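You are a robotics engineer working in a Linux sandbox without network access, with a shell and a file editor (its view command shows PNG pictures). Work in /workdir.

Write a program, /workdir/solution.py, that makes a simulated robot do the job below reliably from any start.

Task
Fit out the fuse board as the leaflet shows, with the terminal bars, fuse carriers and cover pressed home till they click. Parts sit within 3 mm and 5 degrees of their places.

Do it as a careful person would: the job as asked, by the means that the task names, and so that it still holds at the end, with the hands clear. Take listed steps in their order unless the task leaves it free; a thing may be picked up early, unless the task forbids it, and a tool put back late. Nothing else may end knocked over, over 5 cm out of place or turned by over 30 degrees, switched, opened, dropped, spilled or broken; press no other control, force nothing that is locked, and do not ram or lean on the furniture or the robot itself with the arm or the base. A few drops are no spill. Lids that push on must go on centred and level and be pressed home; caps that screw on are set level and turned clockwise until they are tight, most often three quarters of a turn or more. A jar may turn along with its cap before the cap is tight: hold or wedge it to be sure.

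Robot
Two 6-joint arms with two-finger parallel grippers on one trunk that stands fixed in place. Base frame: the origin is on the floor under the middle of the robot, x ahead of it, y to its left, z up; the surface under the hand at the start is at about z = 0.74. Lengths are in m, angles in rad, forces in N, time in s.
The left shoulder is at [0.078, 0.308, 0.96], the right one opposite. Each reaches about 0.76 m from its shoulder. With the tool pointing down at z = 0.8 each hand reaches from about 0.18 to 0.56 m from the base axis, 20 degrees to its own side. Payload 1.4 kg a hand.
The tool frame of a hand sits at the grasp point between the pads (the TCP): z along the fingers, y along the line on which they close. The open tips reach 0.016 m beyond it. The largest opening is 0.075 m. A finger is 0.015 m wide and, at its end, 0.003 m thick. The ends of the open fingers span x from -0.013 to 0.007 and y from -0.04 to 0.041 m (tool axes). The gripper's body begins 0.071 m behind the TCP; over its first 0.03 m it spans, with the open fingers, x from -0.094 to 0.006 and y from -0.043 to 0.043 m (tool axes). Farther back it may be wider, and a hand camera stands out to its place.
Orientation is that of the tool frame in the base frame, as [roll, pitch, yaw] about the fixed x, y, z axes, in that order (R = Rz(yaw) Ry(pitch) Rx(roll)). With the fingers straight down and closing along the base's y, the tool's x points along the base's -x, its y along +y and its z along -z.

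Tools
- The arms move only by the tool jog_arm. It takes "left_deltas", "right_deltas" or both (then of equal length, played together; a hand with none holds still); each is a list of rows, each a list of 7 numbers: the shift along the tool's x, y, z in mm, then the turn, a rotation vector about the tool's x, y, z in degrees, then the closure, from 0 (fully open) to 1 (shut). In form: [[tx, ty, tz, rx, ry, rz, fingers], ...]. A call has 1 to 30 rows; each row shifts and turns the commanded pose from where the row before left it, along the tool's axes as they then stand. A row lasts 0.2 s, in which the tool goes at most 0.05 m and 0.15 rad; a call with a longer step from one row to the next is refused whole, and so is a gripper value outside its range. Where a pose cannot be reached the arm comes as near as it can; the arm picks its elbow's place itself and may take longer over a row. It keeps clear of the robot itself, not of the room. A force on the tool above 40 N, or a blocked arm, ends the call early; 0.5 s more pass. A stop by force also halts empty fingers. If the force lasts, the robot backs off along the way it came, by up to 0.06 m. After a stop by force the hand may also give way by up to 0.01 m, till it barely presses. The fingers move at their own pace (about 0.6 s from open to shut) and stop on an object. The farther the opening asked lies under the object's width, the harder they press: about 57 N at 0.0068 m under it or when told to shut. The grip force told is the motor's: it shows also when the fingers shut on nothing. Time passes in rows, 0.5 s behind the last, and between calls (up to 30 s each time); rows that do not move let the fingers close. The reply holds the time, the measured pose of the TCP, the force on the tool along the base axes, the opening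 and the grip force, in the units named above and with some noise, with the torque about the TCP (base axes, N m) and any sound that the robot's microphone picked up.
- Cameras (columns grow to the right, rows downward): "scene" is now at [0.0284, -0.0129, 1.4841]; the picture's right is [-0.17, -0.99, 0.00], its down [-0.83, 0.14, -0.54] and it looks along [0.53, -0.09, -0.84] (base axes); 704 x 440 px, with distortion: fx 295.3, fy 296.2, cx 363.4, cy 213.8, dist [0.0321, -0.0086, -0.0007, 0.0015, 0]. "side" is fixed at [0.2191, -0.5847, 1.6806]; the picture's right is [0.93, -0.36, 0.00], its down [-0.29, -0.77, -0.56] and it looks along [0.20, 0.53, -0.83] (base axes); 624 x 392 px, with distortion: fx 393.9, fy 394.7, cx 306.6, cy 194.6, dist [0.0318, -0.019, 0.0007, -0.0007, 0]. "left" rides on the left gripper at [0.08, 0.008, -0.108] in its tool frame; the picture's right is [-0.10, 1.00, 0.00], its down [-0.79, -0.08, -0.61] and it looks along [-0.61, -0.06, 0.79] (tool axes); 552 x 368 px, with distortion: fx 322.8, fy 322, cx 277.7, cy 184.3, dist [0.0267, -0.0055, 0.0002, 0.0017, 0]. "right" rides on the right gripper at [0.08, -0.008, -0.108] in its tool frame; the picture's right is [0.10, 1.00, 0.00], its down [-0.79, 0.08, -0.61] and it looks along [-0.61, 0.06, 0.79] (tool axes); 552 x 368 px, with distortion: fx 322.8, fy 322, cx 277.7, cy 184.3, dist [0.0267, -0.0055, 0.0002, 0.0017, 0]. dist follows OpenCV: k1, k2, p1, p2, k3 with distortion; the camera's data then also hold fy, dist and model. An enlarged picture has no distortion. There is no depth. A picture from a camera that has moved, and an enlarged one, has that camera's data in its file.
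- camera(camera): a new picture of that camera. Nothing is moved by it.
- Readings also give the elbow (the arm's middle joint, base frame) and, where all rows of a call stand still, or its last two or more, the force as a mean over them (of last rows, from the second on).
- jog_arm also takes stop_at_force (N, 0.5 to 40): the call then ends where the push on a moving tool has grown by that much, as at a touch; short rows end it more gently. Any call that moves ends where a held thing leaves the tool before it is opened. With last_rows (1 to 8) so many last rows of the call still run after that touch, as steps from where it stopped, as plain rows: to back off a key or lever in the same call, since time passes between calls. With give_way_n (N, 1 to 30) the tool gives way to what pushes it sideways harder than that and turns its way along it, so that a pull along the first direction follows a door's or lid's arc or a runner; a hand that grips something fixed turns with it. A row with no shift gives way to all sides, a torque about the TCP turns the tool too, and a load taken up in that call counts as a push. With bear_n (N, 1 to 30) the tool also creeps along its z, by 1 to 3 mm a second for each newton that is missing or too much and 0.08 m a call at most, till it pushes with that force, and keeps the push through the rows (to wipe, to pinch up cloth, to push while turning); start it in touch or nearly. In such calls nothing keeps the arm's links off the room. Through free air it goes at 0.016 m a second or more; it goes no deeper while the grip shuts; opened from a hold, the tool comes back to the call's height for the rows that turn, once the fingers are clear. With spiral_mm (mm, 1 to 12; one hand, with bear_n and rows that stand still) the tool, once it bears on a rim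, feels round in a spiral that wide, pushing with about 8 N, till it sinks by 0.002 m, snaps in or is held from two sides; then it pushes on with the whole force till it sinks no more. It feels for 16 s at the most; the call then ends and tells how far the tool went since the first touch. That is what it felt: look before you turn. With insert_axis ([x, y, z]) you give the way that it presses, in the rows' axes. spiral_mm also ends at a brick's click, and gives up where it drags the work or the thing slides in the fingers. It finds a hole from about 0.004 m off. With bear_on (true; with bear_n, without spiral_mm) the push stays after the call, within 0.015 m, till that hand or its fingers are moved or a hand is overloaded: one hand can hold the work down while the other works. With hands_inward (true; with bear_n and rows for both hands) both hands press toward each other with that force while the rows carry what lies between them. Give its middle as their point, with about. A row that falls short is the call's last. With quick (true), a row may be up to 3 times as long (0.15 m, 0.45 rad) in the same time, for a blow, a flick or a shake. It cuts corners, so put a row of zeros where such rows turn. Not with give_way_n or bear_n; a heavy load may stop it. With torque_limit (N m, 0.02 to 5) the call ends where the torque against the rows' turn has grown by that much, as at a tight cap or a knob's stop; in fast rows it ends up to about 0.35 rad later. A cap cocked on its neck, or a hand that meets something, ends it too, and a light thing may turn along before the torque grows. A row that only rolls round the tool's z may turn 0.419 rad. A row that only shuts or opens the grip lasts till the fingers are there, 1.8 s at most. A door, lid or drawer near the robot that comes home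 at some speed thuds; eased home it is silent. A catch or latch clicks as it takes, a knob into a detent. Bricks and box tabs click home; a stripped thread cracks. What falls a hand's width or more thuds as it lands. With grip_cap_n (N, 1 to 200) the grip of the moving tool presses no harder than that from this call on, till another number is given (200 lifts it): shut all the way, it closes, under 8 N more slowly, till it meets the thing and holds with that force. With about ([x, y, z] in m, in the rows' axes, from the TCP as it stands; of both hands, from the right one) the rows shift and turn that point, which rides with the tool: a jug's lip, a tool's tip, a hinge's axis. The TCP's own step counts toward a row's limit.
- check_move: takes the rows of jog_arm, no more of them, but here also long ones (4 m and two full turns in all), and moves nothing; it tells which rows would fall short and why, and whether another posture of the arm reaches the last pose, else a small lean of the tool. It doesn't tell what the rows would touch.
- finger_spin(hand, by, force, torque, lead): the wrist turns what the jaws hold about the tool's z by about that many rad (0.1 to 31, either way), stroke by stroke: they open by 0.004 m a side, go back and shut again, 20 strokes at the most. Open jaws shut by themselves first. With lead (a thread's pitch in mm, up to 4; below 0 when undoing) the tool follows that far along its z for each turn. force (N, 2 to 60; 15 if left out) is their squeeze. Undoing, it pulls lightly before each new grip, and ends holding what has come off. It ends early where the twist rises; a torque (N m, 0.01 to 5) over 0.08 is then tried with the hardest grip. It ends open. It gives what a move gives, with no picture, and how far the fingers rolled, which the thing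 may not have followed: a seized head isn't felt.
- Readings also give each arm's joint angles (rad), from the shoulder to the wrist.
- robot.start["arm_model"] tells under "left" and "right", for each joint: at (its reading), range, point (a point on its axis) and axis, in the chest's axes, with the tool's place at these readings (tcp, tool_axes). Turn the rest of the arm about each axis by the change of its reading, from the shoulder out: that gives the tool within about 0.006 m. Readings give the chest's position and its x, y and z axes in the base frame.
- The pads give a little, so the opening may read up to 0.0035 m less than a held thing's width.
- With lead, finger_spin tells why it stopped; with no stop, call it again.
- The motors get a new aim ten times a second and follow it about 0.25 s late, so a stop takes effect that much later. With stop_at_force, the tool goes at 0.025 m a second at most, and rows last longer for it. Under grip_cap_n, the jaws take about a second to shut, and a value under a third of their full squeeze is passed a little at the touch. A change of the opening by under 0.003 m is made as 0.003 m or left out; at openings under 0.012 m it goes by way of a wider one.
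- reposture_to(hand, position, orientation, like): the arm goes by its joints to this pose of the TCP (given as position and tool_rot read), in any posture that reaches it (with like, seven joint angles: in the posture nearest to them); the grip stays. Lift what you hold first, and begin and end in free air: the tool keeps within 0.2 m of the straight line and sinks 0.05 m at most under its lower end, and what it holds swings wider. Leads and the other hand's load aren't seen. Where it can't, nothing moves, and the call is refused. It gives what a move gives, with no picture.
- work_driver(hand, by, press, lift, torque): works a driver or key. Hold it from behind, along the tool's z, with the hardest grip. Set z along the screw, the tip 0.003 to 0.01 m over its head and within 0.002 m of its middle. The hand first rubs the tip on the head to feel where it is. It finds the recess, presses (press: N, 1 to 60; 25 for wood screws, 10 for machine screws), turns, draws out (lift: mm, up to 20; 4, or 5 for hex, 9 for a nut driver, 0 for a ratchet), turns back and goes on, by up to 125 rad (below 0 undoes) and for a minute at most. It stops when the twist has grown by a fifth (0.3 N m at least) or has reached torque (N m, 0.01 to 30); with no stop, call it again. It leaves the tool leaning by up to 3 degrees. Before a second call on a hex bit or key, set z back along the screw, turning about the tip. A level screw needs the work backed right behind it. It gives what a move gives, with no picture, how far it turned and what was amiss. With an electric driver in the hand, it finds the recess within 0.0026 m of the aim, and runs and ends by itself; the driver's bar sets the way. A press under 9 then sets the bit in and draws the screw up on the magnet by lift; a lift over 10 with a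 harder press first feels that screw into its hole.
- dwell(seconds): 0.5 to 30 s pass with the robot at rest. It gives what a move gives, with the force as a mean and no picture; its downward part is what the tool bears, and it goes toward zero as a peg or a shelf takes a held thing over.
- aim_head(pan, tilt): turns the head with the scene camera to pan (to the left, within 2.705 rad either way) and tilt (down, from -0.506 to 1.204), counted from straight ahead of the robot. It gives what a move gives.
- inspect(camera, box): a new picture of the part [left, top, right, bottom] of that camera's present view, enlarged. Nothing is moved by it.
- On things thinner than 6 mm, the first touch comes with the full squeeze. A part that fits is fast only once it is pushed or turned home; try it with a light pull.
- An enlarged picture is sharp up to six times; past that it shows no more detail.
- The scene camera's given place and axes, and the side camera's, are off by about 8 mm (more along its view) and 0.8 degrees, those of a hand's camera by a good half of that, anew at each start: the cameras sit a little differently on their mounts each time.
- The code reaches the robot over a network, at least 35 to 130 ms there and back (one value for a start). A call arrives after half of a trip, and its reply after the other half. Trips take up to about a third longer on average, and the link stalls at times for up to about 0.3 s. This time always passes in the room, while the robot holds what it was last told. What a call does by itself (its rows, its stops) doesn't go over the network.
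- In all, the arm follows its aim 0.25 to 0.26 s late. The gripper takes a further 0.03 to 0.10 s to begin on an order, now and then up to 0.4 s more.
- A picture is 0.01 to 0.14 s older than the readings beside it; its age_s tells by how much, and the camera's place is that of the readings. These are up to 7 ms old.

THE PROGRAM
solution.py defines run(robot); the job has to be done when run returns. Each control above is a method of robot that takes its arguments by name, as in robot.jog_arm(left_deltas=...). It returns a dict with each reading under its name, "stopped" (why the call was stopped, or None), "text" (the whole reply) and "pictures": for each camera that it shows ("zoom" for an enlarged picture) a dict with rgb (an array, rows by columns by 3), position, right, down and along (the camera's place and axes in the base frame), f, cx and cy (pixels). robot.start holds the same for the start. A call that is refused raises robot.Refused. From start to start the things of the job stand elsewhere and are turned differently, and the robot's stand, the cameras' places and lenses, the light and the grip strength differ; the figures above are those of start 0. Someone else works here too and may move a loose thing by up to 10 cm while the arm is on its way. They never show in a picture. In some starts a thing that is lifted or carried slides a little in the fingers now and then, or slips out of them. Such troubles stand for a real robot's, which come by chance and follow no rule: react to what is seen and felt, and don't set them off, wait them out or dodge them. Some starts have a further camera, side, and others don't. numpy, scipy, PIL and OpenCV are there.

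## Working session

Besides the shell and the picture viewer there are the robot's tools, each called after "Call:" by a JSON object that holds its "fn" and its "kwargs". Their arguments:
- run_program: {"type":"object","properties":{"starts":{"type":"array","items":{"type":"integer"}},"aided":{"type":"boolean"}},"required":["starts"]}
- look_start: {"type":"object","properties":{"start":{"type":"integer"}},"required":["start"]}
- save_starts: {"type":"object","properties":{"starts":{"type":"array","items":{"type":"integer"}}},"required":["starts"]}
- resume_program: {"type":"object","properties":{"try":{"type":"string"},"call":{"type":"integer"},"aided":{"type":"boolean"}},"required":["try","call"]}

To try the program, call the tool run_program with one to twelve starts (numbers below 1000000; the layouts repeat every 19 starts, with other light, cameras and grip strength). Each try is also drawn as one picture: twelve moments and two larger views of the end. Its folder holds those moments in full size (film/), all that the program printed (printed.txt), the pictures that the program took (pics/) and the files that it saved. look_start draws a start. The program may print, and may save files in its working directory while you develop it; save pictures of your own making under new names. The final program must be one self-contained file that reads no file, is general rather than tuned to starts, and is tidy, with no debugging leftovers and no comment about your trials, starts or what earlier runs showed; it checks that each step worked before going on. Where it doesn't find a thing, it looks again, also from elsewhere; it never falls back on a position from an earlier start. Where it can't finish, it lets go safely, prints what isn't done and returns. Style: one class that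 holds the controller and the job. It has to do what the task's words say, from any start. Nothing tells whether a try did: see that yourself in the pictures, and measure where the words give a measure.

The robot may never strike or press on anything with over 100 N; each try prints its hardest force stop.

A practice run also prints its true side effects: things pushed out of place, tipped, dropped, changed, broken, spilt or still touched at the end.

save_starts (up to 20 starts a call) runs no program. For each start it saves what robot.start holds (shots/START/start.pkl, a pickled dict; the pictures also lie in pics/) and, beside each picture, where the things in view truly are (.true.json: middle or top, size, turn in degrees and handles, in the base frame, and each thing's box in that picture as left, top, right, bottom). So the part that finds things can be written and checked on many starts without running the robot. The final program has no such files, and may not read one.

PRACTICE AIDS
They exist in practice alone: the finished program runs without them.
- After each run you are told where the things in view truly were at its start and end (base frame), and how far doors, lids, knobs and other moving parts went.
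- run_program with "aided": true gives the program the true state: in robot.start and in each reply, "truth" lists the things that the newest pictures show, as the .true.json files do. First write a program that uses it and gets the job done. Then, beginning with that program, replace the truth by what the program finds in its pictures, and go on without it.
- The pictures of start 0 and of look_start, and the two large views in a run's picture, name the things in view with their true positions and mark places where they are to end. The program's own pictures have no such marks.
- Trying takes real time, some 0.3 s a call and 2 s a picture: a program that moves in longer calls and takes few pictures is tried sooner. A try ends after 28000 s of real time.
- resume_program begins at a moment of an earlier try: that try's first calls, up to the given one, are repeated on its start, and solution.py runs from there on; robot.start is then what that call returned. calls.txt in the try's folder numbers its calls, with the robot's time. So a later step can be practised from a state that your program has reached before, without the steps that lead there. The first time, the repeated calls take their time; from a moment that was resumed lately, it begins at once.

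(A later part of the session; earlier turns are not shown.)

View /workdir/tmp/a.png

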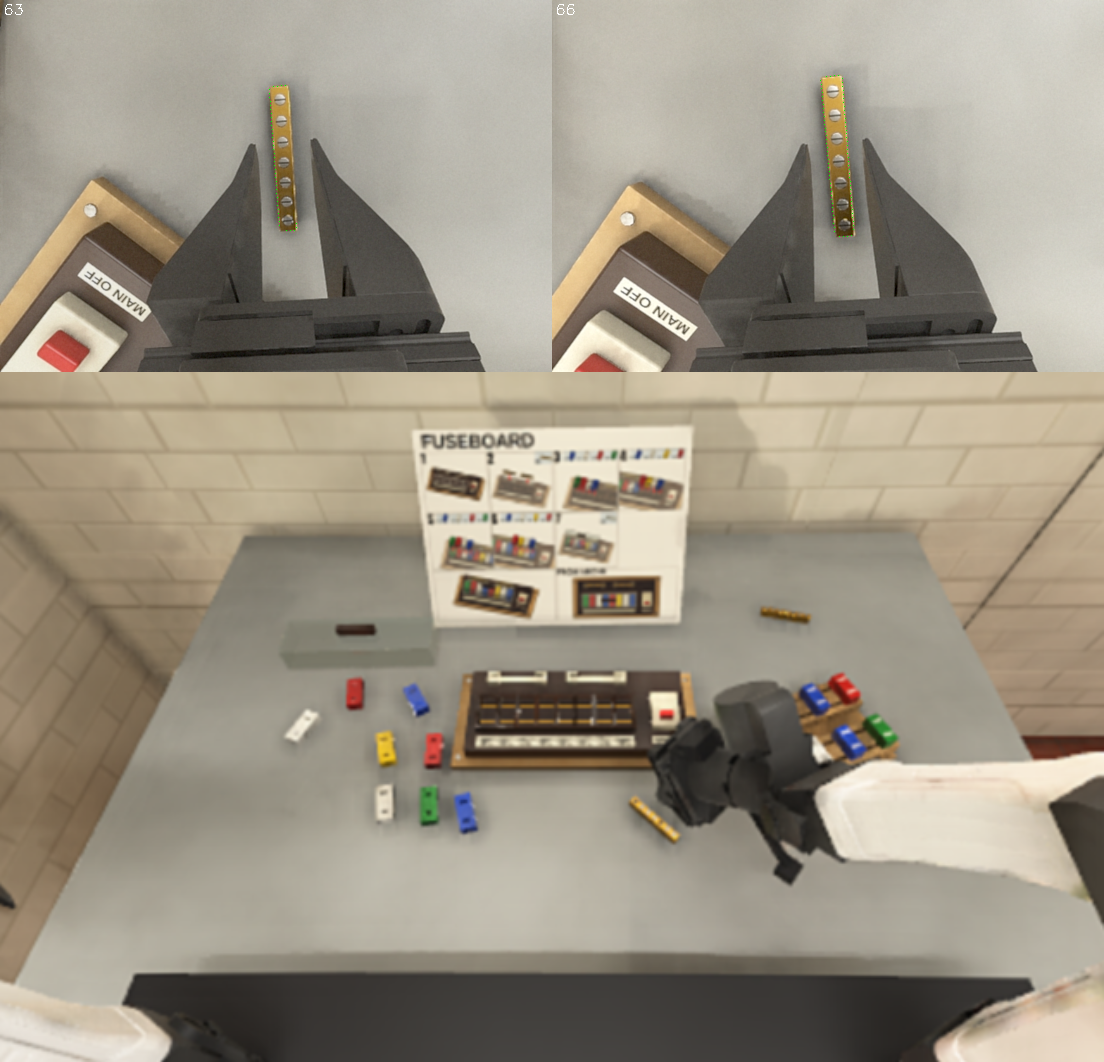

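```bash
cd /workdir; ls; wc -l src/*; cat src/a_head.py src/b_models.py
```

```text
build.py
devbase.py
exp.py
kin.py
main.py
n.sh
pics
resume.py
runs
shots
show.py
solution.py
src
start0
tmp
util.py
vis.py
visdev.py
   90 src/a_head.py
  127 src/b_models.py
  259 src/c_vision.py
  109 src/d_find.py
   56 src/dev.py
  186 src/e_arm.py
  629 src/f_job.py
 1456 total
"""Fits out the fuse board: terminal bars, shields, fuse carriers and cover, in the leaflet's order.

The head camera finds the board and the loose parts. The hand cameras then fit box models of
the board and the parts to their pictures, which guides each grip and each insertion and
teaches the program how far the soft arms are from their readings.
Lengths are in mm and poses are 4x4 matrices, in the base frame unless said otherwise.
"""
from contextlib import suppress
from functools import cache
from itertools import product
from types import SimpleNamespace as Record

import cv2
import numpy as np
from scipy.optimize import least_squares
from scipy.spatial.transform import Rotation

TABLE_Z = 740.0


# ---------------------------------------------------------------- poses

def turn(vector):
    return cv2.Rodrigues(np.array(vector, float))[0]


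def frame(position=(0, 0, 0), axes=None):
    pose = np.eye(4)
    pose[:3, 3] = position
    if axes is not None:
        pose[:3, :3] = axes
    return pose


def spin(x=0.0, y=0.0, z=0.0):
    """A pure turn by a rotation vector in degrees."""
    return frame(axes=turn(np.radians([x, y, z])))


def raised(pose, height):
    return frame((0, 0, height)) @ pose


def inverse(pose):
    return frame(-pose[:3, :3].T @ pose[:3, 3], pose[:3, :3].T)


def apply(pose, points):
    return np.asarray(points, float) @ pose[:3, :3].T + pose[:3, 3]


def step(twist):
    return frame(twist[:3], turn(twist[3:]))


def between(a, b):
    """The shift and the rotation vector that lead from pose a to pose b, in a's axes."""
    axes = a[:3, :3].T
    return np.r_[axes @ (b[:3, 3] - a[:3, 3]), Rotation.from_matrix(axes @ b[:3, :3]).as_rotvec()]


def spread(shift, degrees):
    """Covariance of a pose from its standard deviations."""
    return np.diag(np.r_[np.broadcast_to(shift, 3), np.radians(np.broadcast_to(degrees, 3))] ** 2)


def carried(cov, pose):
    """The covariance of a frame with this pose, expressed in the frame that the pose is given in."""
    adjoint = np.kron(np.eye(2), pose[:3, :3])
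    adjoint[:3, 3:] = np.cross(pose[:3, 3], pose[:3, :3].T).T
    return adjoint @ cov @ adjoint.T


def heading(pose):
    return np.degrees(np.arctan2(pose[1, 0], pose[0, 0]))


def levelled(pose, height=None):
    """A pose with the same heading but no tilt, at the same or a given height."""
    return frame((*pose[:2, 3], pose[2, 3] if height is None else height)) @ spin(z=heading(pose))


def both_ways(angles):
    return (0, *(sign * angle for angle in angles for sign in (-1, 1)))


def cheapest(plans):
    return min(filter(None, plans), key=lambda plan: plan.cost, default=None)


# ---------------------------------------------------------------- what the things look like

RGB = dict(table=(155, 160, 152), wood=(185, 145, 85), housing=(75, 58, 52), frame=(45, 30, 25),
           cream=(225, 220, 185), paper=(240, 238, 215), brass=(205, 160, 55), brown=(75, 45, 35),
           green=(40, 130, 50), red=(190, 35, 30), white=(235, 235, 225), blue=(40, 60, 170),
           yellow=(225, 190, 30), clear=(125, 138, 132), steel=(170, 165, 160))
WAY_COLOURS = ("green", "red", "white", "blue", "red", "yellow", "white", "blue")

# The board's frame: x to the right, y away from the robot, z up from the table.
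WAYS_X, WAYS_Y, WAY_PITCH, WAYS_TOP = -30.0, -12.6, 28.0, 45.9
CLIPS_X, CLIPS_Y, CLIPS_TOP = (-90.0, 30.0), 52.3, 45.5
HOUSING_TOP, POCKET_FLOOR = 35.5, 41.0

# A part's frame stands under the middle of its body, and the fingers close along its x.
# size: the body (the cover's handle), which begins at the height `base`; below: how far it
# reaches under its frame; weight: in N; tip: the fingertips' height in a grip; rolls, skews: by
# how much the closing fingers may have to tip and turn it; lean, tilts: the most that the hand
# may lean and how the part may be tilted while it is fitted; entry: the height over its seat at
# which it clears all rims; caught: the height under which it has surely entered; pushes: in N;
# release: how far the fingers open beside it in its seat.
KINDS = dict(
    bar=Record(size=(10.0, 80.0, 14.0), base=0.0, below=0.0, radius=0.3, weight=0.8,
               tip=5.0, rolls=(8, 14, 20), skews=(20, 35, 50), lean=35, tilts=(4, 8, 12),
               entry=7.0, caught=3.3, pushes=(), release=10),
    shield=Record(size=(22.0, 52.0, 14.0), base=0.0, below=0.0, radius=0.0, weight=0.1,
                  tip=6.5, rolls=(), skews=(15, 30), lean=40, tilts=(),
                  entry=7.0, caught=3.3, pushes=(), release=3),
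    carrier=Record(size=(20.0, 46.0, 20.0), base=0.0, below=18.0, radius=1.5, weight=0.2,
                   tip=6.0, rolls=(), skews=(), lean=52, tilts=(),
                   entry=18.0, caught=13.0, pushes=(11, 17), release=6),
    cover=Record(size=(60.5, 9.5, 16.5), base=45.0, below=0.0, radius=1.0, weight=0.6,
                 tip=48.0, rolls=(), skews=(), lean=30, tilts=(),
                 entry=41.5, caught=6.0, pushes=(9, 15), release=6))
COVER_SIZE = (237.0, 68.0, 45.0)
SCREWS_Y, BLADES_Y = range(-33, 34, 11), (-14, 14)
RACK_TOP = 26.0
LEAFLET_SLOPE = 58.3


def block(x, y, z, size, colour, radius=0.0, weight=1.0):
    """A box that stands on the point x, y, z; its weight tells how much its edges count in a fit."""
    span = [(x - size[0] / 2, x + size[0] / 2), (y - size[1] / 2, y + size[1] / 2), (z, z + size[2])]
    return span, RGB[colour], radius, weight


def solid(blocks, grooves=()):
    """A model made of boxes; grooves are points on dark lines that run along its x."""
    span, colour, radius, weight = (np.array(column, float) for column in zip(*blocks))
    return Record(span=span, colour=colour, radius=radius, weight=weight, grooves=np.reshape(grooves, (-1, 3)))


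def corners(model):
    return np.concatenate([model.span[:, (0, 1, 2), sides] for sides in product((0, 1), repeat=3)])


def part_model(kind, colour, racked=False):
    """A part's model, with the stretch of rack that it stands in if it is racked."""
    shape, grooves = KINDS[kind], []
    blocks = [block(0, 0, shape.base, shape.size, colour, shape.radius)]
    if kind == "bar":
        blocks += [block(0, y, shape.size[2], (5.3, 5.3, 1), "steel", weight=0) for y in SCREWS_Y]
        grooves = list(product((-1.5, 0, 1.5), SCREWS_Y, [shape.size[2] + 1.1]))
    if kind == "carrier":
        blocks += [block(0, y, -shape.below, (6, 2, shape.below), "brass") for y in BLADES_Y]
    if kind == "cover":
        blocks.append(block(0, 0, 0, COVER_SIZE, "clear", weight=0))
    if racked:
        blocks += [block(0, 0, -RACK_TOP, (64, 53, RACK_TOP - 0.2), "wood", weight=0),
                   block(0, 0, -RACK_TOP, (64, 66, 8), "wood", weight=0),
                   *(block(0, y, -0.2, (64, 4.5, 0.1), "housing", weight=0) for y in BLADES_Y)]
    return solid(blocks, grooves)


def board_blocks():
    top = HOUSING_TOP
    blocks = [block(0, 0, 0, (360.7, 170.1, 11.3), "wood"),
              block(0, 0, 8, (318.6, 142.7, top - 8), "housing", 2),
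              block(WAYS_X, -57.7, top, (224, 18.2, 0.1), "paper"),
              block(128, -54.7, top, (42.3, 10.2, 0.1), "paper"),
              block(128, -9.8, top - 3, (39.9, 60.1, 15.2), "cream", 2),
              block(128, -16, top + 12, (18, 12, 10), "red", 1, 0),
              block(WAYS_X, WAYS_Y, top, (229.2, 59.4, WAYS_TOP - top), "frame", weight=0.3)]
    for x in CLIPS_X:
        blocks.append(block(x, CLIPS_Y, top, (83.4, 11, 2.9), "cream"))
        for end in (-1, 1):
            blocks.append(block(x + end * 43.1, CLIPS_Y, top, (2.8, 19, CLIPS_TOP - top), "cream"))
            blocks += [block(x + end * 34.8, CLIPS_Y + side * 8.1, top, (13.8, 2.8, CLIPS_TOP - top), "cream")
                       for side in (-1, 1)]
    return blocks


def leaflet_blocks():
    """The leaflet lying flat, from the middle of its lower edge, with its largest patches of print."""
    patches = ((100, 44, 146, 68), (-103, 49, 125, 50), (-154, 227, 80, 32), (-60, 122, 300, 36), (115, 207, 170, 42))
    return [block(0, 150.5, -3, (423, 301, 3), "paper"),
            *(block(x, y, 0, (width, height, 0.1), "housing" if n < 3 else "table", weight=float(n == 0))
              for n, (x, y, width, height) in enumerate(patches))]


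def seats():
    """The parts' places on the board, in the leaflet's order and with the numbers of its steps."""
    def seat(number, name, kind, colour, position, yaw=0):
        return Record(step=number, name=name, kind=kind, colour=colour, pose=frame(position) @ spin(z=yaw),
                      filled=False, done=False)
    ways = [(n, colour, WAYS_X + WAY_PITCH * (n - 3.5)) for n, colour in enumerate(WAY_COLOURS)]
    return ([seat(2, f"terminal bar {n + 1}", "bar", "brass", (x, CLIPS_Y, HOUSING_TOP + 2.9), 90)
             for n, x in enumerate(CLIPS_X)]
            + [seat(3 + n // 4, f"{colour} shield of way {n + 1}", "shield", colour, (x, WAYS_Y, POCKET_FLOOR))
               for n, colour, x in ways]
            + [seat(5 + n // 4, f"{colour} carrier of way {n + 1}", "carrier", colour, (x, WAYS_Y, POCKET_FLOOR + 14))
               for n, colour, x in ways]
            + [seat(7, "cover", "cover", "brown", (WAYS_X, WAYS_Y, HOUSING_TOP))])


def top_of(kind):
    return KINDS[kind].base + KINDS[kind].size[2]


# The hand in its tool frame. A finger is two convex pieces, with y counted from its pad.
FINGER = (np.array([(6, 0, 15.5), (6, 3, 15.5), (-6, 0, 15.5), (-6, 3, 15.5),
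                    (6, 0, -12), (6, 8, -12), (-33, 0, -12)]),
          np.array([(6, 0, -12), (6, 8, -12), (-33, 0, -12),
                    (9, 25, -58), (9, 25, -75), (-80, -1, -60), (6, 0, -75)]))
APEX = np.array([6, 1.67, 15.5])
FULL_OPENING = 75.0
```

```bash
cd /workdir; cat src/f_job.py | sed -n 1,330p
```

```text
# ---------------------------------------------------------------- the controller and the job

LEANS = (-35, -30, -25, -20, -10, 0, 10, 15, 20, 25, 30, 35, 40, 44, 48, 52, 56, 60, 64)
DOWN = 3.5    # a part that stands no higher over its seat than this is all the way in
FLEX = 0.35    # mm for each newton by which the arm bends without its readings showing it
NUDGES = ((0, 0), (5, 0), (-5, 0), (0, 2.5), (0, -2.5))    # sideways forces that free a part hanging on an edge
SHAKE = (0, 0.5, -0.5, 0.5, -0.5, 0)    # small rolls of the hand, which free the joints from their friction


class FuseBoardJob:
    """Steps that fail raise RuntimeError; the hand then lets go, looks again and tries anew."""

    def __init__(self, robot):
        self.robot = robot
        self.sizes = {name: picture["rgb"].shape[1::-1] for name, picture in robot.start["pictures"].items()}
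        self.arms = [make_arm(name, robot.start) for name in ("left", "right")]
        self.take_readings(robot.start)
        for arm in self.arms:
            arm.aim = arm.read
            arm.eye = inverse(make_view(robot.start["pictures"][arm.name]).told) @ arm.read
        self.seats = seats()
        self.loose = []
        self.board = self.leaflet = self.head = self.whole = self.working = None
        self.clicked = False

    # ------------------------------------------------------------ moving

    def take_readings(self, reply):
        for arm in self.arms:
            axes = Rotation.from_euler("xyz", reply[f"{arm.name}_tool_rot"]).as_matrix()
            arm.read = frame(np.array(reply[f"{arm.name}_position"]) * 1000, axes)
            arm.joints = solve(arm, arm.read, np.array(reply[f"{arm.name}_joint angles"])[JOINTS])[0]
            arm.pose = true_pose(arm, arm.joints)
            arm.opening = reply[f"{arm.name}_opening"] * 1000
            arm.force = np.array(reply[f"{arm.name}_ft_force"])

    def send(self, arm, aims=(), pace=30.0, still=0, pushing=False):
        """Leads the arm's command through these poses, in rows rounded as the robot rounds them."""
        rows = []
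        for aim in aims:
            start, twist = arm.aim, between(arm.aim, aim)
            count = int(max(np.linalg.norm(twist[:3]) / pace, np.linalg.norm(twist[3:]) / 0.12)) + 1
            for n in range(1, count + 1):
                row = between(arm.aim, start @ step(twist * n / count))
                rows.append([*row[:3].round(1), *np.degrees(row[3:]).round(2), arm.closure])
                arm.aim = arm.aim @ frame(rows[-1][:3]) @ spin(*rows[-1][3:6])
        rows = np.array(rows + [[0] * 6 + [arm.closure]] * still, float).tolist()
        for first in range(0, len(rows), 30):
            reply = self.robot.jog_arm(**{f"{arm.name}_deltas": rows[first:first + 30]})
            self.take_readings(reply)
            self.clicked |= any(sound in str(reply.get("heard")) for sound in ("snap", "click"))
            if reply["stopped"] or "out of reach" in reply["text"]:
                self.hold_still(arm, reply)
                if pushing and "blocked" in str(reply["stopped"]):
                    return
                raise RuntimeError(f"the {arm.name} arm was stopped: {reply['stopped'] or 'out of reach'}")

    def hold_still(self, arm, reply):
        """A stop changes the command by an unknown amount; this sets it to the pose of the reply."""
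        arm.aim = arm.read
        with suppress(self.robot.Refused):
            self.take_readings(self.robot.reposture_to(
                hand=arm.name, position=reply[f"{arm.name}_position"], orientation=reply[f"{arm.name}_tool_rot"],
                like=reply[f"{arm.name}_joint angles"]))

    def set_fingers(self, arm, opening):
        arm.closure = float(np.clip(1 - opening / FULL_OPENING, 0, 1))
        for _ in range(3):
            with suppress(RuntimeError):
                return self.send(arm, still=3)
        raise RuntimeError(f"the {arm.name} fingers do not move")

    def reach(self, arm, target):
        joints, room = joints_for(arm, target)
        if room < 2:
            raise RuntimeError(f"the {arm.name} arm cannot reach {target[:3, 3].round()}")
        return joints

    def command(self, arm, target, force=0.0, point=None, aside=(0, 0)):
        """The command that holds the tool at a pose while a point of it pushes down, and perhaps aside."""
        joints = self.reach(arm, target)
        weight = 0 if arm.held is None else KINDS[arm.held.thing.kind].weight
        lead = give(arm, joints, (*aside, weight - force), (0, 0, 0) if point is None else point - target[:3, 3])
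        return frame(arm.trim) @ forward(arm, np.clip(joints + lead, arm.low + 0.02, arm.high - 0.02))[0]

    def glide(self, arm, target, pace=10.0, shake=SHAKE):
        """Goes straight to a nearby pose; gives how far the tool stays off, along the base axes."""
        aim = self.command(arm, target)
        self.send(arm, [aim @ spin(z=roll) for roll in shake], pace)
        return (arm.pose - target)[:3, 3]

    def settle(self, arm, target, within=1.0, pace=10.0, rounds=5):
        """Glides to a pose and trims the command until the tool is there."""
        for count in range(rounds):
            miss = self.glide(arm, target, pace)
            note('  settle', miss) #DEV
            if np.linalg.norm(miss[:2]) < within and abs(miss[2]) < 2 + within:
                break
            arm.trim = np.clip(arm.trim - (0.4 if count else 0.15) * miss, (-4, -4, -4), (4, 4, 12))
        return miss

    def rise(self, arm, height, pace=6.0):
        """Goes straight up, and a little towards the robot if the arm is at full stretch."""
        target = drawn_back(arm, raised(arm.pose, height), 7)
        for _ in range(3):
            if self.glide(arm, target, pace, SHAKE[-3:])[2] > -4:
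                break

    def sweep(self, arm, *stations, pace=35.0):
        """A free move by the joints, through these joint angles."""
        path = [solve(arm, arm.aim, arm.joints)[0]]
        for joints in stations:
            path += list(np.linspace(path[-1], joints, int(np.abs(joints - path[-1]).max() / 0.11) + 2)[1:])
        arm.trim = np.zeros(3)
        self.send(arm, [forward(arm, joints)[0] for joints in path[1:]], pace)

    def obstacles(self, without=None):
        things = [(thing.model, thing.pose) for thing in self.loose if thing is not without]
        return [(self.board_model(), self.board), self.leaflet, *things]

    def travel(self, arm, target):
        """Goes to a pose over everything in between, and not along the leaflet at the back."""
        points = hand_points(FULL_OPENING * (1 - arm.closure) if arm.held is None else arm.opening)
        if arm.held is not None:
            points = np.r_[points, apply(arm.held.pose, surface_points(arm.held.model))]
        start, obstacles = arm.pose, self.obstacles()
        drawn = [frame((min(0, 600 - pose[0, 3]), 0, 0)) @ pose for pose in (start, target)]
        way = [start, *drawn, target] if np.linalg.norm((start - target)[:2, 3]) > 60 else [start, target]
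        level = min(max(start[2, 3], target[2, 3]), min(start[2, 3], target[2, 3]) + 60)
        floor = TABLE_Z + (62 if len(way) > 2 else 15)
        for lift in (0, 12, 25, 40, 55, 70, 90, 115):
            stations = [joints_for(arm, drawn_back(arm, raised(pose, max(0, level + lift - pose[2, 3])), 11))[0]
                        for pose in way]
            swept = np.concatenate([apply(true_pose(arm, joints), points)
                                    for a, b in zip(stations, stations[1:])
                                    for joints in np.linspace(a, b, int(np.abs(a - b).max() / 0.04) + 2)])
            if swept[:, 2].min() > floor and clearance(swept, obstacles) > 12:
                break
        pace = 35 if arm.held is None else 25
        if level + lift > start[2, 3] + 10:
            self.sweep(arm, stations[0], pace=pace)
        self.sweep(arm, *stations[1:], pace=pace)
        if np.linalg.norm((true_pose(arm, stations[-1]) - target)[:3, 3]) > 2:
            self.sweep(arm, self.reach(arm, target), pace=15)

    def park(self, arm):
        """Takes the hand out of the head camera's view and out of the other hand's way."""
        target = pointing((170, arm.side * 540, 950), arm.side * 45)
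        if self.board is None:
            self.sweep(arm, self.reach(arm, target))
        elif np.linalg.norm((arm.pose - target)[:3, 3]) > 60:
            self.travel(arm, target)

    def approach(self, arm, target, opening):
        """Parks the other hand and brings this one, empty, to a pose."""
        self.park(self.arms[arm is self.arms[0]])
        self.working, arm.closure = arm, float(1 - opening / FULL_OPENING)
        self.travel(arm, target)

    def bear(self, arm, target, force, point=None, aside=(0, 0)):
        """Pushes a point down with a force; gives how far the tool is off the target."""
        aim = self.command(arm, target, force, point, aside)
        self.send(arm, [aim @ spin(z=roll) for roll in SHAKE[-3:]], pace=10, pushing=True)
        note('bear', force, aside, arm.force, (arm.pose - target)[:3, 3], between(target, arm.pose)[3:] * 57.3, self.clicked) #DEV
        return (arm.pose - target)[:3, 3]

    def strength(self, arm, target, point):
        """The hardest push that the arm can keep up in this pose."""
        return MOST_GIVE / np.abs(give(arm, joints_for(arm, target)[0], (0, 0, -1), point - target[:3, 3])).max()

    # ------------------------------------------------------------ seeing

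    def picture(self, camera, box=None):
        box = (0, 0, *self.sizes[camera]) if box is None else box
        return make_view(self.robot.inspect(camera=camera, box=[int(side) for side in box])["pictures"]["zoom"])

    def zoom_on(self, camera, x, y):
        """An enlarged picture of the head camera that holds this stretch of the table."""
        pixels = project(self.whole, apply(inverse(camera), list(product(x, y, (TABLE_Z, TABLE_Z + 50)))))
        return self.picture("scene", [*np.maximum(pixels.min(0), 0), *np.minimum(pixels.max(0), self.sizes["scene"])])

    def board_model(self):
        blocks = board_blocks()
        for seat in self.seats:
            if seat.filled:
                shape = KINDS[seat.kind]
                size = np.abs(seat.pose[:3, :3] @ shape.size)
                blocks.append(block(*apply(seat.pose, (0, 0, shape.base)), size, seat.colour, shape.radius, 0.4))
        return solid(blocks)

    def find_the_board(self):
        """Finds the board, from it the head camera's true pose, and the leaflet behind it."""
        for pan, tilt in ((0.0, 0.95), (0.15, 0.9), (-0.15, 1.0)):
            self.take_readings(self.robot.aim_head(pan=pan, tilt=tilt))
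            self.whole = self.picture("scene")
            rough = find_board(self.whole)
            if rough is None:
                continue
            x, y = rough[:2, 3]
            view = self.zoom_on(self.whole.told, (x - 110, x + 110), (y - 215, y + 215))
            fit = locate(view, self.board_model(), inverse(view.told) @ rough, spread(8, 1.5))
            if fit.quality > 0.5:
                board = levelled(view.told @ fit.pose, TABLE_Z)
                self.head = board @ inverse(fit.pose)
                self.leaflet = find_leaflet(self.whole, self.head, board)
                if self.leaflet is not None:
                    self.board = board
                    return
        raise RuntimeError("the board and its leaflet are not to be seen")

    def survey(self):
        """Finds the parts that are not yet on the board."""
        for arm in self.arms:
            self.park(arm)
        views = [self.zoom_on(self.head, (290, 810), (y - 240, y + 240)) for y in (-380, 0, 380)]
        wanted = [(seat.kind, seat.colour) for seat in self.seats if not seat.filled]
        self.loose = find_parts(table_map(views, self.head), wanted)
        note('survey', len(self.loose), 'of', len(wanted)) #DEV

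    def calibrate_camera(self, arm):
        """Finds where the hand's camera truly sits from the fingertips, which stay dark on any background."""
        def misfit(twist):
            return np.r_[(project(view, apply(arm.eye @ step(twist), tips)) - found).ravel(),
                         twist[:3] * 0.05, twist[3:] * 40]
        self.set_fingers(arm, FULL_OPENING)
        tips, pictures = (APEX + (0, arm.opening / 2, 0)) * [(1, -1, 1), (1, 1, 1)], []
        for x, y, lean in ((300, 350, -10), (280, 280, -15), (260, 380, -20), (330, 420, -5), (250, 310, -10)):
            self.sweep(arm, self.reach(arm, pointing((x, arm.side * y, 930), 0, lean)))
            view = self.picture(arm.name)
            pictures.append(view.rgb)
            view.rgb = np.max(pictures, 0)
            found = [find_apex(view, pixel) for pixel in project(view, apply(arm.eye, tips))]
            if len(pictures) >= 3 and all(pixel is not None for pixel in found):
                result = least_squares(misfit, np.zeros(6))
                note('eye', result.x * DEG, result.cost) #DEV
                if result.cost < 1.0:
                    arm.eye = arm.eye @ step(result.x)
                    return
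        raise RuntimeError(f"the {arm.name} fingertips are not to be seen")

    def calibrate_arm(self, arm):
        """Looks at the board from several postures to learn the arm's errors."""
        self.park(self.arms[arm is self.arms[0]])
        good = 0
        for x, y, z, yaw, lean in ((80, -60, 160, 0, 15), (30, -30, 125, 0, 35), (110, -40, 120, 75, -20),
                                   (100, -70, 140, -25, 10), (60, -50, 170, 20, 25), (20, -80, 150, 0, 20)):
            target = pointing(apply(self.board, (-arm.side * x, y, z)), arm.side * yaw, lean)
            self.sweep(arm, self.reach(arm, drawn_back(arm, target, 14)))
            good += self.sight_board(arm, self.look(arm), tries=1200 if good else 3000) is not None
            if good == 3:
                return
        raise RuntimeError(f"the {arm.name} camera does not make out the board")

    def look(self, arm):
        view = self.picture(arm.name)
        hide_hand(view, arm.eye, arm.opening)
        return view

    def sight_board(self, arm, view, covered=(), tries=800):
        """Learns from the board where the arm is; gives the board's pose in the camera's frame, or None."""
        view = Record(**{**vars(view), "free": view.free.copy()})
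        if len(covered):
            hide(view, covered, 6)
        doubt, tool = tool_doubt(arm), inverse(self.board) @ arm.pose
        fit = locate(view, self.board_model(), arm.eye @ inverse(tool), carried(doubt, tool), tries=tries)
        seen = self.board @ inverse(fit.pose) @ arm.eye
        cov, surprise = carried(fit.cov, inverse(seen) @ self.board), between(arm.pose, seen)
        note('board', fit.match, fit.quality, surprise * DEG, np.sqrt(np.diag(cov)) * DEG) #DEV
        if fit.match < 0.5 or fit.quality < 0.45 or surprise @ np.linalg.solve(doubt + cov, surprise) > 50:
            return None
        learn(arm, seen, cov)
        arm.pose = true_pose(arm, arm.joints)
        return fit.pose

    def sight_loose(self, arm, thing, pose, doubt):
        """A loose part's pose as this arm has to reckon with it here."""
        view, camera = self.look(arm), arm.eye @ inverse(arm.pose)
        others = [(model, camera @ place) for model, place in self.obstacles(thing)
                  if np.linalg.norm((place - thing.pose)[:2, 3]) < 90 + 0.9 * model.span.max()]
        fit = locate(view, thing.model, camera @ pose, doubt, others, tries=600)
        note('loose', fit.match, fit.quality, between(camera @ pose, fit.pose) * DEG) #DEV
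        if fit.match < 0.5 or fit.quality < 0.45:
            raise RuntimeError(f"the {thing.colour} {thing.kind} is not where it was")
        return levelled(inverse(camera) @ fit.pose)

    def find_again(self, arm, thing):
        """A first sight of a loose part from the hand, near where it was last seen."""
        doubt = carried(tool_doubt(arm), inverse(thing.pose) @ arm.pose) + spread((3, 3, 1), (0.3, 0.3, 5))
        pose = self.sight_loose(arm, thing, thing.pose, doubt)
        thing.pose = levelled(pose, thing.pose[2, 3])
        return pose

    def sight_held(self, arm, view, doubt):
        """Measures anew how the part lies in the hand, where it may have slid; tells whether it was made out."""
        held, fits = arm.held, []
        others = [(self.board_model(), arm.eye @ inverse(arm.pose) @ self.board)]
        for cov in (doubt, doubt + spread((0.3, 5, 4), (9, 1, 1))):
            fits.append(locate(view, held.model, arm.eye @ held.pose, cov, others, tries=500))
            fit = fits[-1] #DEV
            note('held', fit.match, fit.quality, between(arm.eye @ held.pose, fit.pose) * DEG) #DEV
            if fits[-1].quality > 0.8:
                break
        fit = fits[-1] if fits[-1].quality > fits[0].quality + 0.08 else fits[0]
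        if fit.quality > 0.4:
            held.pose = inverse(arm.eye) @ fit.pose
        return fit.quality > 0.4

    def sight_seated(self, arm, seat):
        """How a part that has been let go lies in its seat's frame, or None."""
        view, model = self.look(arm), part_model(seat.kind, seat.colour)
        place = arm.eye @ inverse(arm.pose) @ self.board @ seat.pose
        board = self.sight_board(arm, view, apply(raised(place, 2), corners(model)[::len(model.span)]))
        board = place @ inverse(seat.pose) if board is None else board
        fit = locate(view, model, board @ raised(seat.pose, 1), spread((0.8, 1, 2.5), (4, 3, 1)),
                     [(self.board_model(), board)], tries=500)
        note('seated', fit.match, fit.quality, between(board @ seat.pose, fit.pose) * DEG) #DEV
        return None if fit.quality < 0.4 else inverse(board @ seat.pose) @ fit.pose

    # ------------------------------------------------------------ planning

    def strain(self, arm, tool, opening, obstacles, least_room=9):
        """A cost for a tool pose, from the room that the joints and the hand have; infinite if they have none."""
        points = apply(tool, hand_points(opening))
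        if points[:, 2].min() < TABLE_Z - 3.5 or np.linalg.norm(apply(tool, WRIST) - arm.points[0]) > WRIST_REACH:
            return np.inf
        room = joints_for(arm, raised(tool, 10))[1]
        gap = clearance(points, obstacles) if room > least_room else 0
        return np.inf if gap < 0.5 else 2 * max(0, 22 - room) + 8 * max(0, 3 - gap)

    def hands(self, most_lean=90):
```

```bash
cd /workdir; cat src/f_job.py | sed -n 330,640p
```

```text
    def hands(self, most_lean=90):
        return [(number, lean) for number in (0, 1) for lean in LEANS if abs(lean) <= most_lean]

    def ways_to_take(self, thing, pose, hands, slanted=True):
        """The best grip on a thing at this pose, for each (arm's number, lean) that has one."""
        shape, around, ways = KINDS[thing.kind], self.obstacles(thing), {}
        skews = [skew for skew in both_ways(shape.skews * slanted)
                 if not skew or clearance(apply(pose @ spin(z=skew), surface_points(thing.model)), around) > 4]
        for hand, roll, skew, flip, slack in product(hands, both_ways(shape.rolls * slanted), skews, (0, 180), (14, 8)):
            cost, best = 1.5 * abs(roll) + 0.7 * abs(skew) + 14 - slack, ways.get(hand, Record(cost=np.inf))
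            if cost < best.cost:
                grip = grasp(thing.kind, hand[1], flip, roll, skew)
                opening = opening_for(thing.kind, hand[1], roll, skew, slack)
                cost += self.strain(self.arms[hand[0]], pose @ grip, opening, around)
                if cost < best.cost:
                    ways[hand] = Record(cost=cost, grip=grip, opening=opening, roll=roll, skew=skew)
        return ways

    def ways_to_set(self, thing, goal, hands, tilts=()):
        """The best turn of a held thing at its goal, for each (arm's number, lean) that has one."""
        width, around, ways = KINDS[thing.kind].size[0], self.obstacles(thing), {}
        for (number, lean), flip, tilt in product(hands, (0, 180), both_ways(tilts)):
            turned = spin(z=flip) @ frame((-0.06 * tilt, 0, 0.09 * abs(tilt))) @ spin(y=tilt)
            tool = raised(goal @ turned @ grasp(thing.kind, lean), 3)
            cost = self.strain(self.arms[number], tool, width + 2, around) + 1.5 * abs(tilt) + 0.5 * abs(lean - 5)
            if cost < ways.get((number, lean), Record(cost=np.inf)).cost:
                ways[number, lean] = Record(cost=cost, turned=turned)
        return ways

    def plan(self, thing, takings, settings):
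        """The best pair of a way to take a thing and a way to set it down, or None."""
        return cheapest(Record(thing=thing, arm=self.arms[number], lean=lean, take=take,
                               turned=settings[number, lean].turned,
                               cost=take.cost + settings[number, lean].cost + 10 * (self.arms[number] is not self.working))
                        for (number, lean), take in takings.items() if (number, lean) in settings)

    def plan_relay(self, thing, takings, settings):
        """A plan that takes a thing to a free spot on the table, from where it can be fitted."""
        hands = sorted(takings, key=lambda hand: takings[hand].cost + 0.5 * abs(hand[1]))[:3]
        around, points, plans = self.obstacles(thing), surface_points(thing.model), []
        for x, y, yaw in product((360, 405, 470), range(-120, 361, 60), (-90, -45, 0, 45)):
            spot = frame((x, y, TABLE_Z)) @ spin(z=yaw)
            if clearance(apply(spot, points), around) > 25:
                there = self.plan(thing, takings, self.ways_to_set(thing, spot, hands))
                onward = there and self.plan(thing, self.ways_to_take(thing, spot, settings, False), settings)
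                if onward:
                    there.spot = spot
                    there.cost += onward.cost + 0.03 * np.linalg.norm((spot - thing.pose)[:2, 3])
                    plans.append(there)
        return cheapest(plans)

    def plan_drag(self, thing):
        """A plan that hooks a far part from behind and draws it nearer along the table."""
        around, plans = self.obstacles(thing), []
        for arm, lean, flip, beyond in product(self.arms, range(-58, 59, 4), (0, 180), (10, 7, 4)):
            grip = hook(thing.kind, lean, flip, beyond)
            back = -np.sign(lean) * (thing.pose @ spin(z=flip))[:3, 0]
            cost = self.strain(arm, thing.pose @ grip, 0, around, 4) if abs(lean) > 20 else np.inf
            for length in range(15, 151, 15) if cost < np.inf else ():
                pose = frame(back * length) @ thing.pose
                if (clearance(apply(pose, surface_points(thing.model)), around) < 18
                        or self.strain(arm, pose @ grip, 0, around, 4) == np.inf):
                    break
                plans.append(Record(thing=thing, arm=arm, grip=grip, shift=back * length,
                                    cost=cost + 0.5 * abs(lean) - 3 * beyond + max(pose[0, 3], 660) + 0.1 * length))
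        return cheapest(plans)

    # ------------------------------------------------------------ handling parts

    def pick(self, plan):
        """Takes a part and lifts it; gives False if, seen from near, it calls for another plan."""
        arm, thing, take, shape = plan.arm, plan.thing, plan.take, KINDS[plan.thing.kind]
        over = top_of(thing.kind) - shape.tip + 9
        self.approach(arm, drawn_back(arm, raised(thing.pose @ take.grip, over + 16), 9), take.opening)
        pose = self.find_again(arm, thing)
        if self.strain(arm, pose @ take.grip, take.opening, [], 6) == np.inf:
            return False
        self.settle(arm, drawn_back(arm, raised(pose @ take.grip, over), 5), 2.0)
        pose = self.sight_loose(arm, thing, pose, spread(1.5, (0.4, 0.4, 2)))
        miss = self.settle(arm, pose @ take.grip, 1.2, pace=3, rounds=4)
        if miss[2] > 3:
            raise RuntimeError(f"the fingers do not get down beside the {thing.colour} {thing.kind}")
        self.set_fingers(arm, 0)
        note('gripped', miss, arm.opening) #DEV
        if not shape.size[0] - 4 < arm.opening < shape.size[0] + 4:
            self.set_fingers(arm, max(take.opening, arm.opening + 6))
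            raise RuntimeError(f"the fingers missed the {thing.colour} {thing.kind}")
        self.loose = [other for other in self.loose if other is not thing]
        held = inverse(frame(miss @ pose[:3, :3] * (0, 1, 1)) @ grasp(thing.kind, plan.lean))
        arm.held = Record(thing=thing, pose=held, origin=pose @ take.grip @ held,
                          model=part_model(thing.kind, thing.colour))
        self.send(arm, [self.command(arm, drawn_back(arm, raised(arm.pose, shape.below + rise), 5))
                        for rise in (3, 8, 14, 22)], pace=5)
        doubt = spread((0.7, 2.5 + abs(take.skew) / 10, 2.5), (4, 1 + abs(take.roll) / 2, 1 + abs(take.skew) / 10))
        if not self.sight_held(arm, self.look(arm), doubt):
            raise RuntimeError(f"the {thing.colour} {thing.kind} does not lie well in the hand")
        return True

    def let_go(self, arm, target, slack):
        """Keeps the part lightly down on its place, opens the fingers a little and takes them straight up."""
        kind = arm.held.thing.kind
        with suppress(RuntimeError):
            self.send(arm, [self.command(arm, target, 1.2)], pace=15)
        note('eased', (arm.pose - target)[:3, 3]) #DEV
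        arm.held = None
        self.set_fingers(arm, KINDS[kind].size[0] + slack)
        self.rise(arm, top_of(kind) - KINDS[kind].tip + 16, pace=4)

    def put_down(self, arm, spot):
        """Stands the held part on the table, or in the rack."""
        thing, target = arm.held.thing, spot @ inverse(arm.held.pose)
        below = KINDS[thing.kind].below
        self.travel(arm, raised(target, below + 22))
        self.settle(arm, raised(target, below + 8), 1.0 if below else 3.0)
        self.glide(arm, target, pace=2)
        self.bear(arm, target, 2)
        thing.pose = levelled(arm.pose @ arm.held.pose, thing.pose[2, 3])
        self.let_go(arm, target, 10)
        self.loose.append(thing)

    def drag(self, plan):
        """Hooks a part from behind with the shut fingers and draws it along the table."""
        arm, thing = plan.arm, plan.thing
        self.approach(arm, drawn_back(arm, raised(thing.pose @ plan.grip, 30), 11), 0)
        pose = self.find_again(arm, thing)
        if self.strain(arm, pose @ plan.grip, 0, [], 2.5) == np.inf:
            return
        self.settle(arm, raised(pose @ plan.grip, 14), 2.0)
        target = self.sight_loose(arm, thing, pose, spread(1.5, (0.4, 0.4, 2))) @ plan.grip
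        note('hooked', self.glide(arm, target, pace=3)) #DEV
        self.send(arm, [self.command(arm, frame(plan.shift * share) @ target, 1.5) for share in np.linspace(0, 1, 8)],
                  pace=6)
        note('dragged', (arm.pose - target)[:3, 3], arm.force) #DEV
        self.rise(arm, 30)
        thing.pose = frame(plan.shift) @ thing.pose
        self.find_again(arm, thing)

    def line_up(self, arm, place, height):
        """Holds the part true over its place on the board; gives the tool's pose for the part at that place."""
        for count in range(4):
            target = self.board @ place @ inverse(arm.held.pose)
            self.settle(arm, raised(target, height + (0 if count else 5)), 1.0 if count else 2.5)
            view = self.look(arm)
            seen = self.sight_held(arm, view, spread((0.4, 1.5, 1.5), (2.5, 0.5, 0.5)))
            board = self.sight_board(arm, view, apply(arm.eye @ arm.held.pose, corners(arm.held.model)))
            if seen and board is not None and count:
                note('off', between(board @ place, arm.eye @ arm.held.pose) * DEG) #DEV
                target = self.board @ place @ inverse(arm.held.pose)
                if np.linalg.norm((arm.pose - target)[:2, 3]) > 1:
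                    self.settle(arm, raised(target, height))
                return target
        raise RuntimeError("the part cannot be lined up with its place")

    def press_in(self, arm, target, shape):
        """Lowers the held part into its seat and presses it down; tells whether it went all the way."""
        point = apply(target @ arm.held.pose, (0, 0, shape.base + shape.size[2] / 2))
        self.glide(arm, target, pace=2)
        height = self.bear(arm, target, 4, point)[2]
        if height > shape.caught:
            return False
        for force in shape.pushes:
            if self.clicked or (height < DOWN and force > self.strength(arm, target, point)):
                break
            for aside in NUDGES if force == shape.pushes[0] else NUDGES[:1]:
                height = self.bear(arm, target, force, point, aside)[2]
                if height < DOWN:
                    break
        return self.clicked or height < DOWN

    def insert(self, seat, plan):
        arm, shape, place = plan.arm, KINDS[seat.kind], seat.pose @ plan.turned
        self.travel(arm, raised(self.board @ place @ inverse(arm.held.pose), shape.entry + 16))
        self.clicked = False
        for _ in range(5):
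            target = self.line_up(arm, place, shape.entry + 6)
            if self.press_in(arm, target, shape):
                break
        else:
            raise RuntimeError(f"the {seat.name} does not go in")
        seat.filled, seat.done = True, self.clicked
        self.let_go(arm, target, shape.release)
        if seat.kind == "shield":
            self.sight_seated(arm, seat)
            seat.done = True

    def push_home(self, seat):
        """Presses a part that lies in its seat with the shut fingers of the arm that can push hardest there."""
        point = apply(self.board @ seat.pose, (0, 0, top_of(seat.kind)))
        plans = []
        for arm, yaw, lean in product(self.arms, (-30, -15, 0, 15, 30), range(0, 50, 5)):
            target = poking(point, yaw, lean)
            strain = self.strain(arm, raised(target, 4), 0, self.obstacles())
            plans.append(Record(arm=arm, target=target, cost=0.3 * strain + 0.03 * abs(yaw)
                                + 4 * (arm is not self.working) - self.strength(arm, target, point)))
        arm, target = cheapest(plans).arm, cheapest(plans).target
        note('== push', seat.name, arm.name, between(pointing(point), target)[3:] * 57.3, self.strength(arm, target, point)) #DEV
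        self.approach(arm, raised(target, 25), 0)
        self.sight_board(arm, self.look(arm))
        self.settle(arm, raised(target, 10), 1.5)
        self.clicked = False
        self.glide(arm, target, pace=3)
        for force in (4, 11, 17, 23, 29):
            miss = self.bear(arm, target, force, point) + (0, 0, FLEX * force)
            if self.clicked or np.linalg.norm(miss[:2]) > 4 + 0.2 * force or not -6 < miss[2] < 5 + FLEX * force:
                break
        seat.done = self.clicked
        self.glide(arm, target, pace=15)
        self.rise(arm, 25)
        if not seat.done:
            raise RuntimeError(f"the {seat.name} does not click")

    def fill(self, seat):
        """Gets a fitting part into a seat, by way of the table if it lies awkwardly."""
        things = [thing for thing in self.loose if (thing.kind, thing.colour) == (seat.kind, seat.colour)]
        if not things:
            raise RuntimeError(f"there is no {seat.colour} {seat.kind} to be seen")
        shape = KINDS[seat.kind]
        settings = self.ways_to_set(things[0], self.board @ seat.pose, self.hands(shape.lean), shape.tilts)
        for _ in range(6):
            plan = cheapest(self.plan(thing, self.ways_to_take(thing, thing.pose, settings), settings)
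                            for thing in things)
            if plan:
                note('==', seat.name, plan.arm.name, plan.lean, plan.take.roll, plan.take.skew, plan.take.opening, plan.cost) #DEV
                if self.pick(plan):
                    return self.insert(seat, plan)
                continue
            takings = [self.ways_to_take(thing, thing.pose, self.hands()) for thing in things]
            plan = cheapest(self.plan_relay(thing, ways, settings) for thing, ways in zip(things, takings) if ways)
            if plan:
                note('== relay', plan.thing.pose[:2, 3], plan.arm.name, plan.lean, plan.take.roll, plan.take.skew, plan.take.opening, plan.cost, plan.spot[:2, 3], heading(plan.spot)) #DEV
                if self.pick(plan):
                    self.put_down(plan.arm, plan.spot @ plan.turned)
                continue
            plan = cheapest(self.plan_drag(thing) for thing in things)
            if not plan:
                break
            note('== drag', plan.thing.pose[:2, 3], plan.arm.name, plan.shift) #DEV
            self.drag(plan)
        raise RuntimeError(f"the {seat.colour} {seat.kind} cannot be got at")

    def prepare(self):
        for arm in self.arms:
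            self.calibrate_camera(arm)
            self.park(arm)
        self.find_the_board()
        self.survey()
        for arm in self.arms:
            self.calibrate_arm(arm)

    def retreat(self, arm):
        """Lifts the hand clear, also through the stops that friction causes at full stretch."""
        target = drawn_back(arm, raised(arm.pose, 30), 16)
        for _ in range(6):
            with suppress(RuntimeError):
                self.glide(arm, target, 6, [0])
                return

    def recover(self):
        """Frees the hands after a mishap and looks the table over again."""
        arm = self.working
        if arm is not None:
            self.retreat(arm)
            if arm.held is not None and arm.opening > KINDS[arm.held.thing.kind].size[0] - 4:
                self.put_down(arm, arm.held.origin)
            arm.held = None
        self.survey()

    def persist(self, seat, task, state):
        """Works on a seat until it is in this state."""
        for attempt in range(6):
            try:
                if attempt:
                    self.recover()
                if not getattr(seat, state):
                    task(seat)
                return
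            except RuntimeError as mishap:
                note('MISHAP', mishap) #DEV
                print(f"{seat.name}: {mishap}")
        raise RuntimeError(f"the {seat.name} could not be fitted")

    def run(self):
        try:
            self.prepare()
            for number in sorted({seat.step for seat in self.seats}):
                for task, state in ((self.fill, "filled"), (self.push_home, "done")):
                    for seat in self.seats:
                        if seat.step == number:
                            self.persist(seat, task, state)
        except RuntimeError as mishap:
            print(f"Stopping: {mishap}.")
        for arm in self.arms:
            with suppress(RuntimeError):
                self.park(arm)
        missing = [seat.name for seat in self.seats if not seat.done]
        print("Not done: " + ", ".join(missing) + "." if missing else "The fuse board is fitted out.")


def run(robot):
    FuseBoardJob(robot).run()
```

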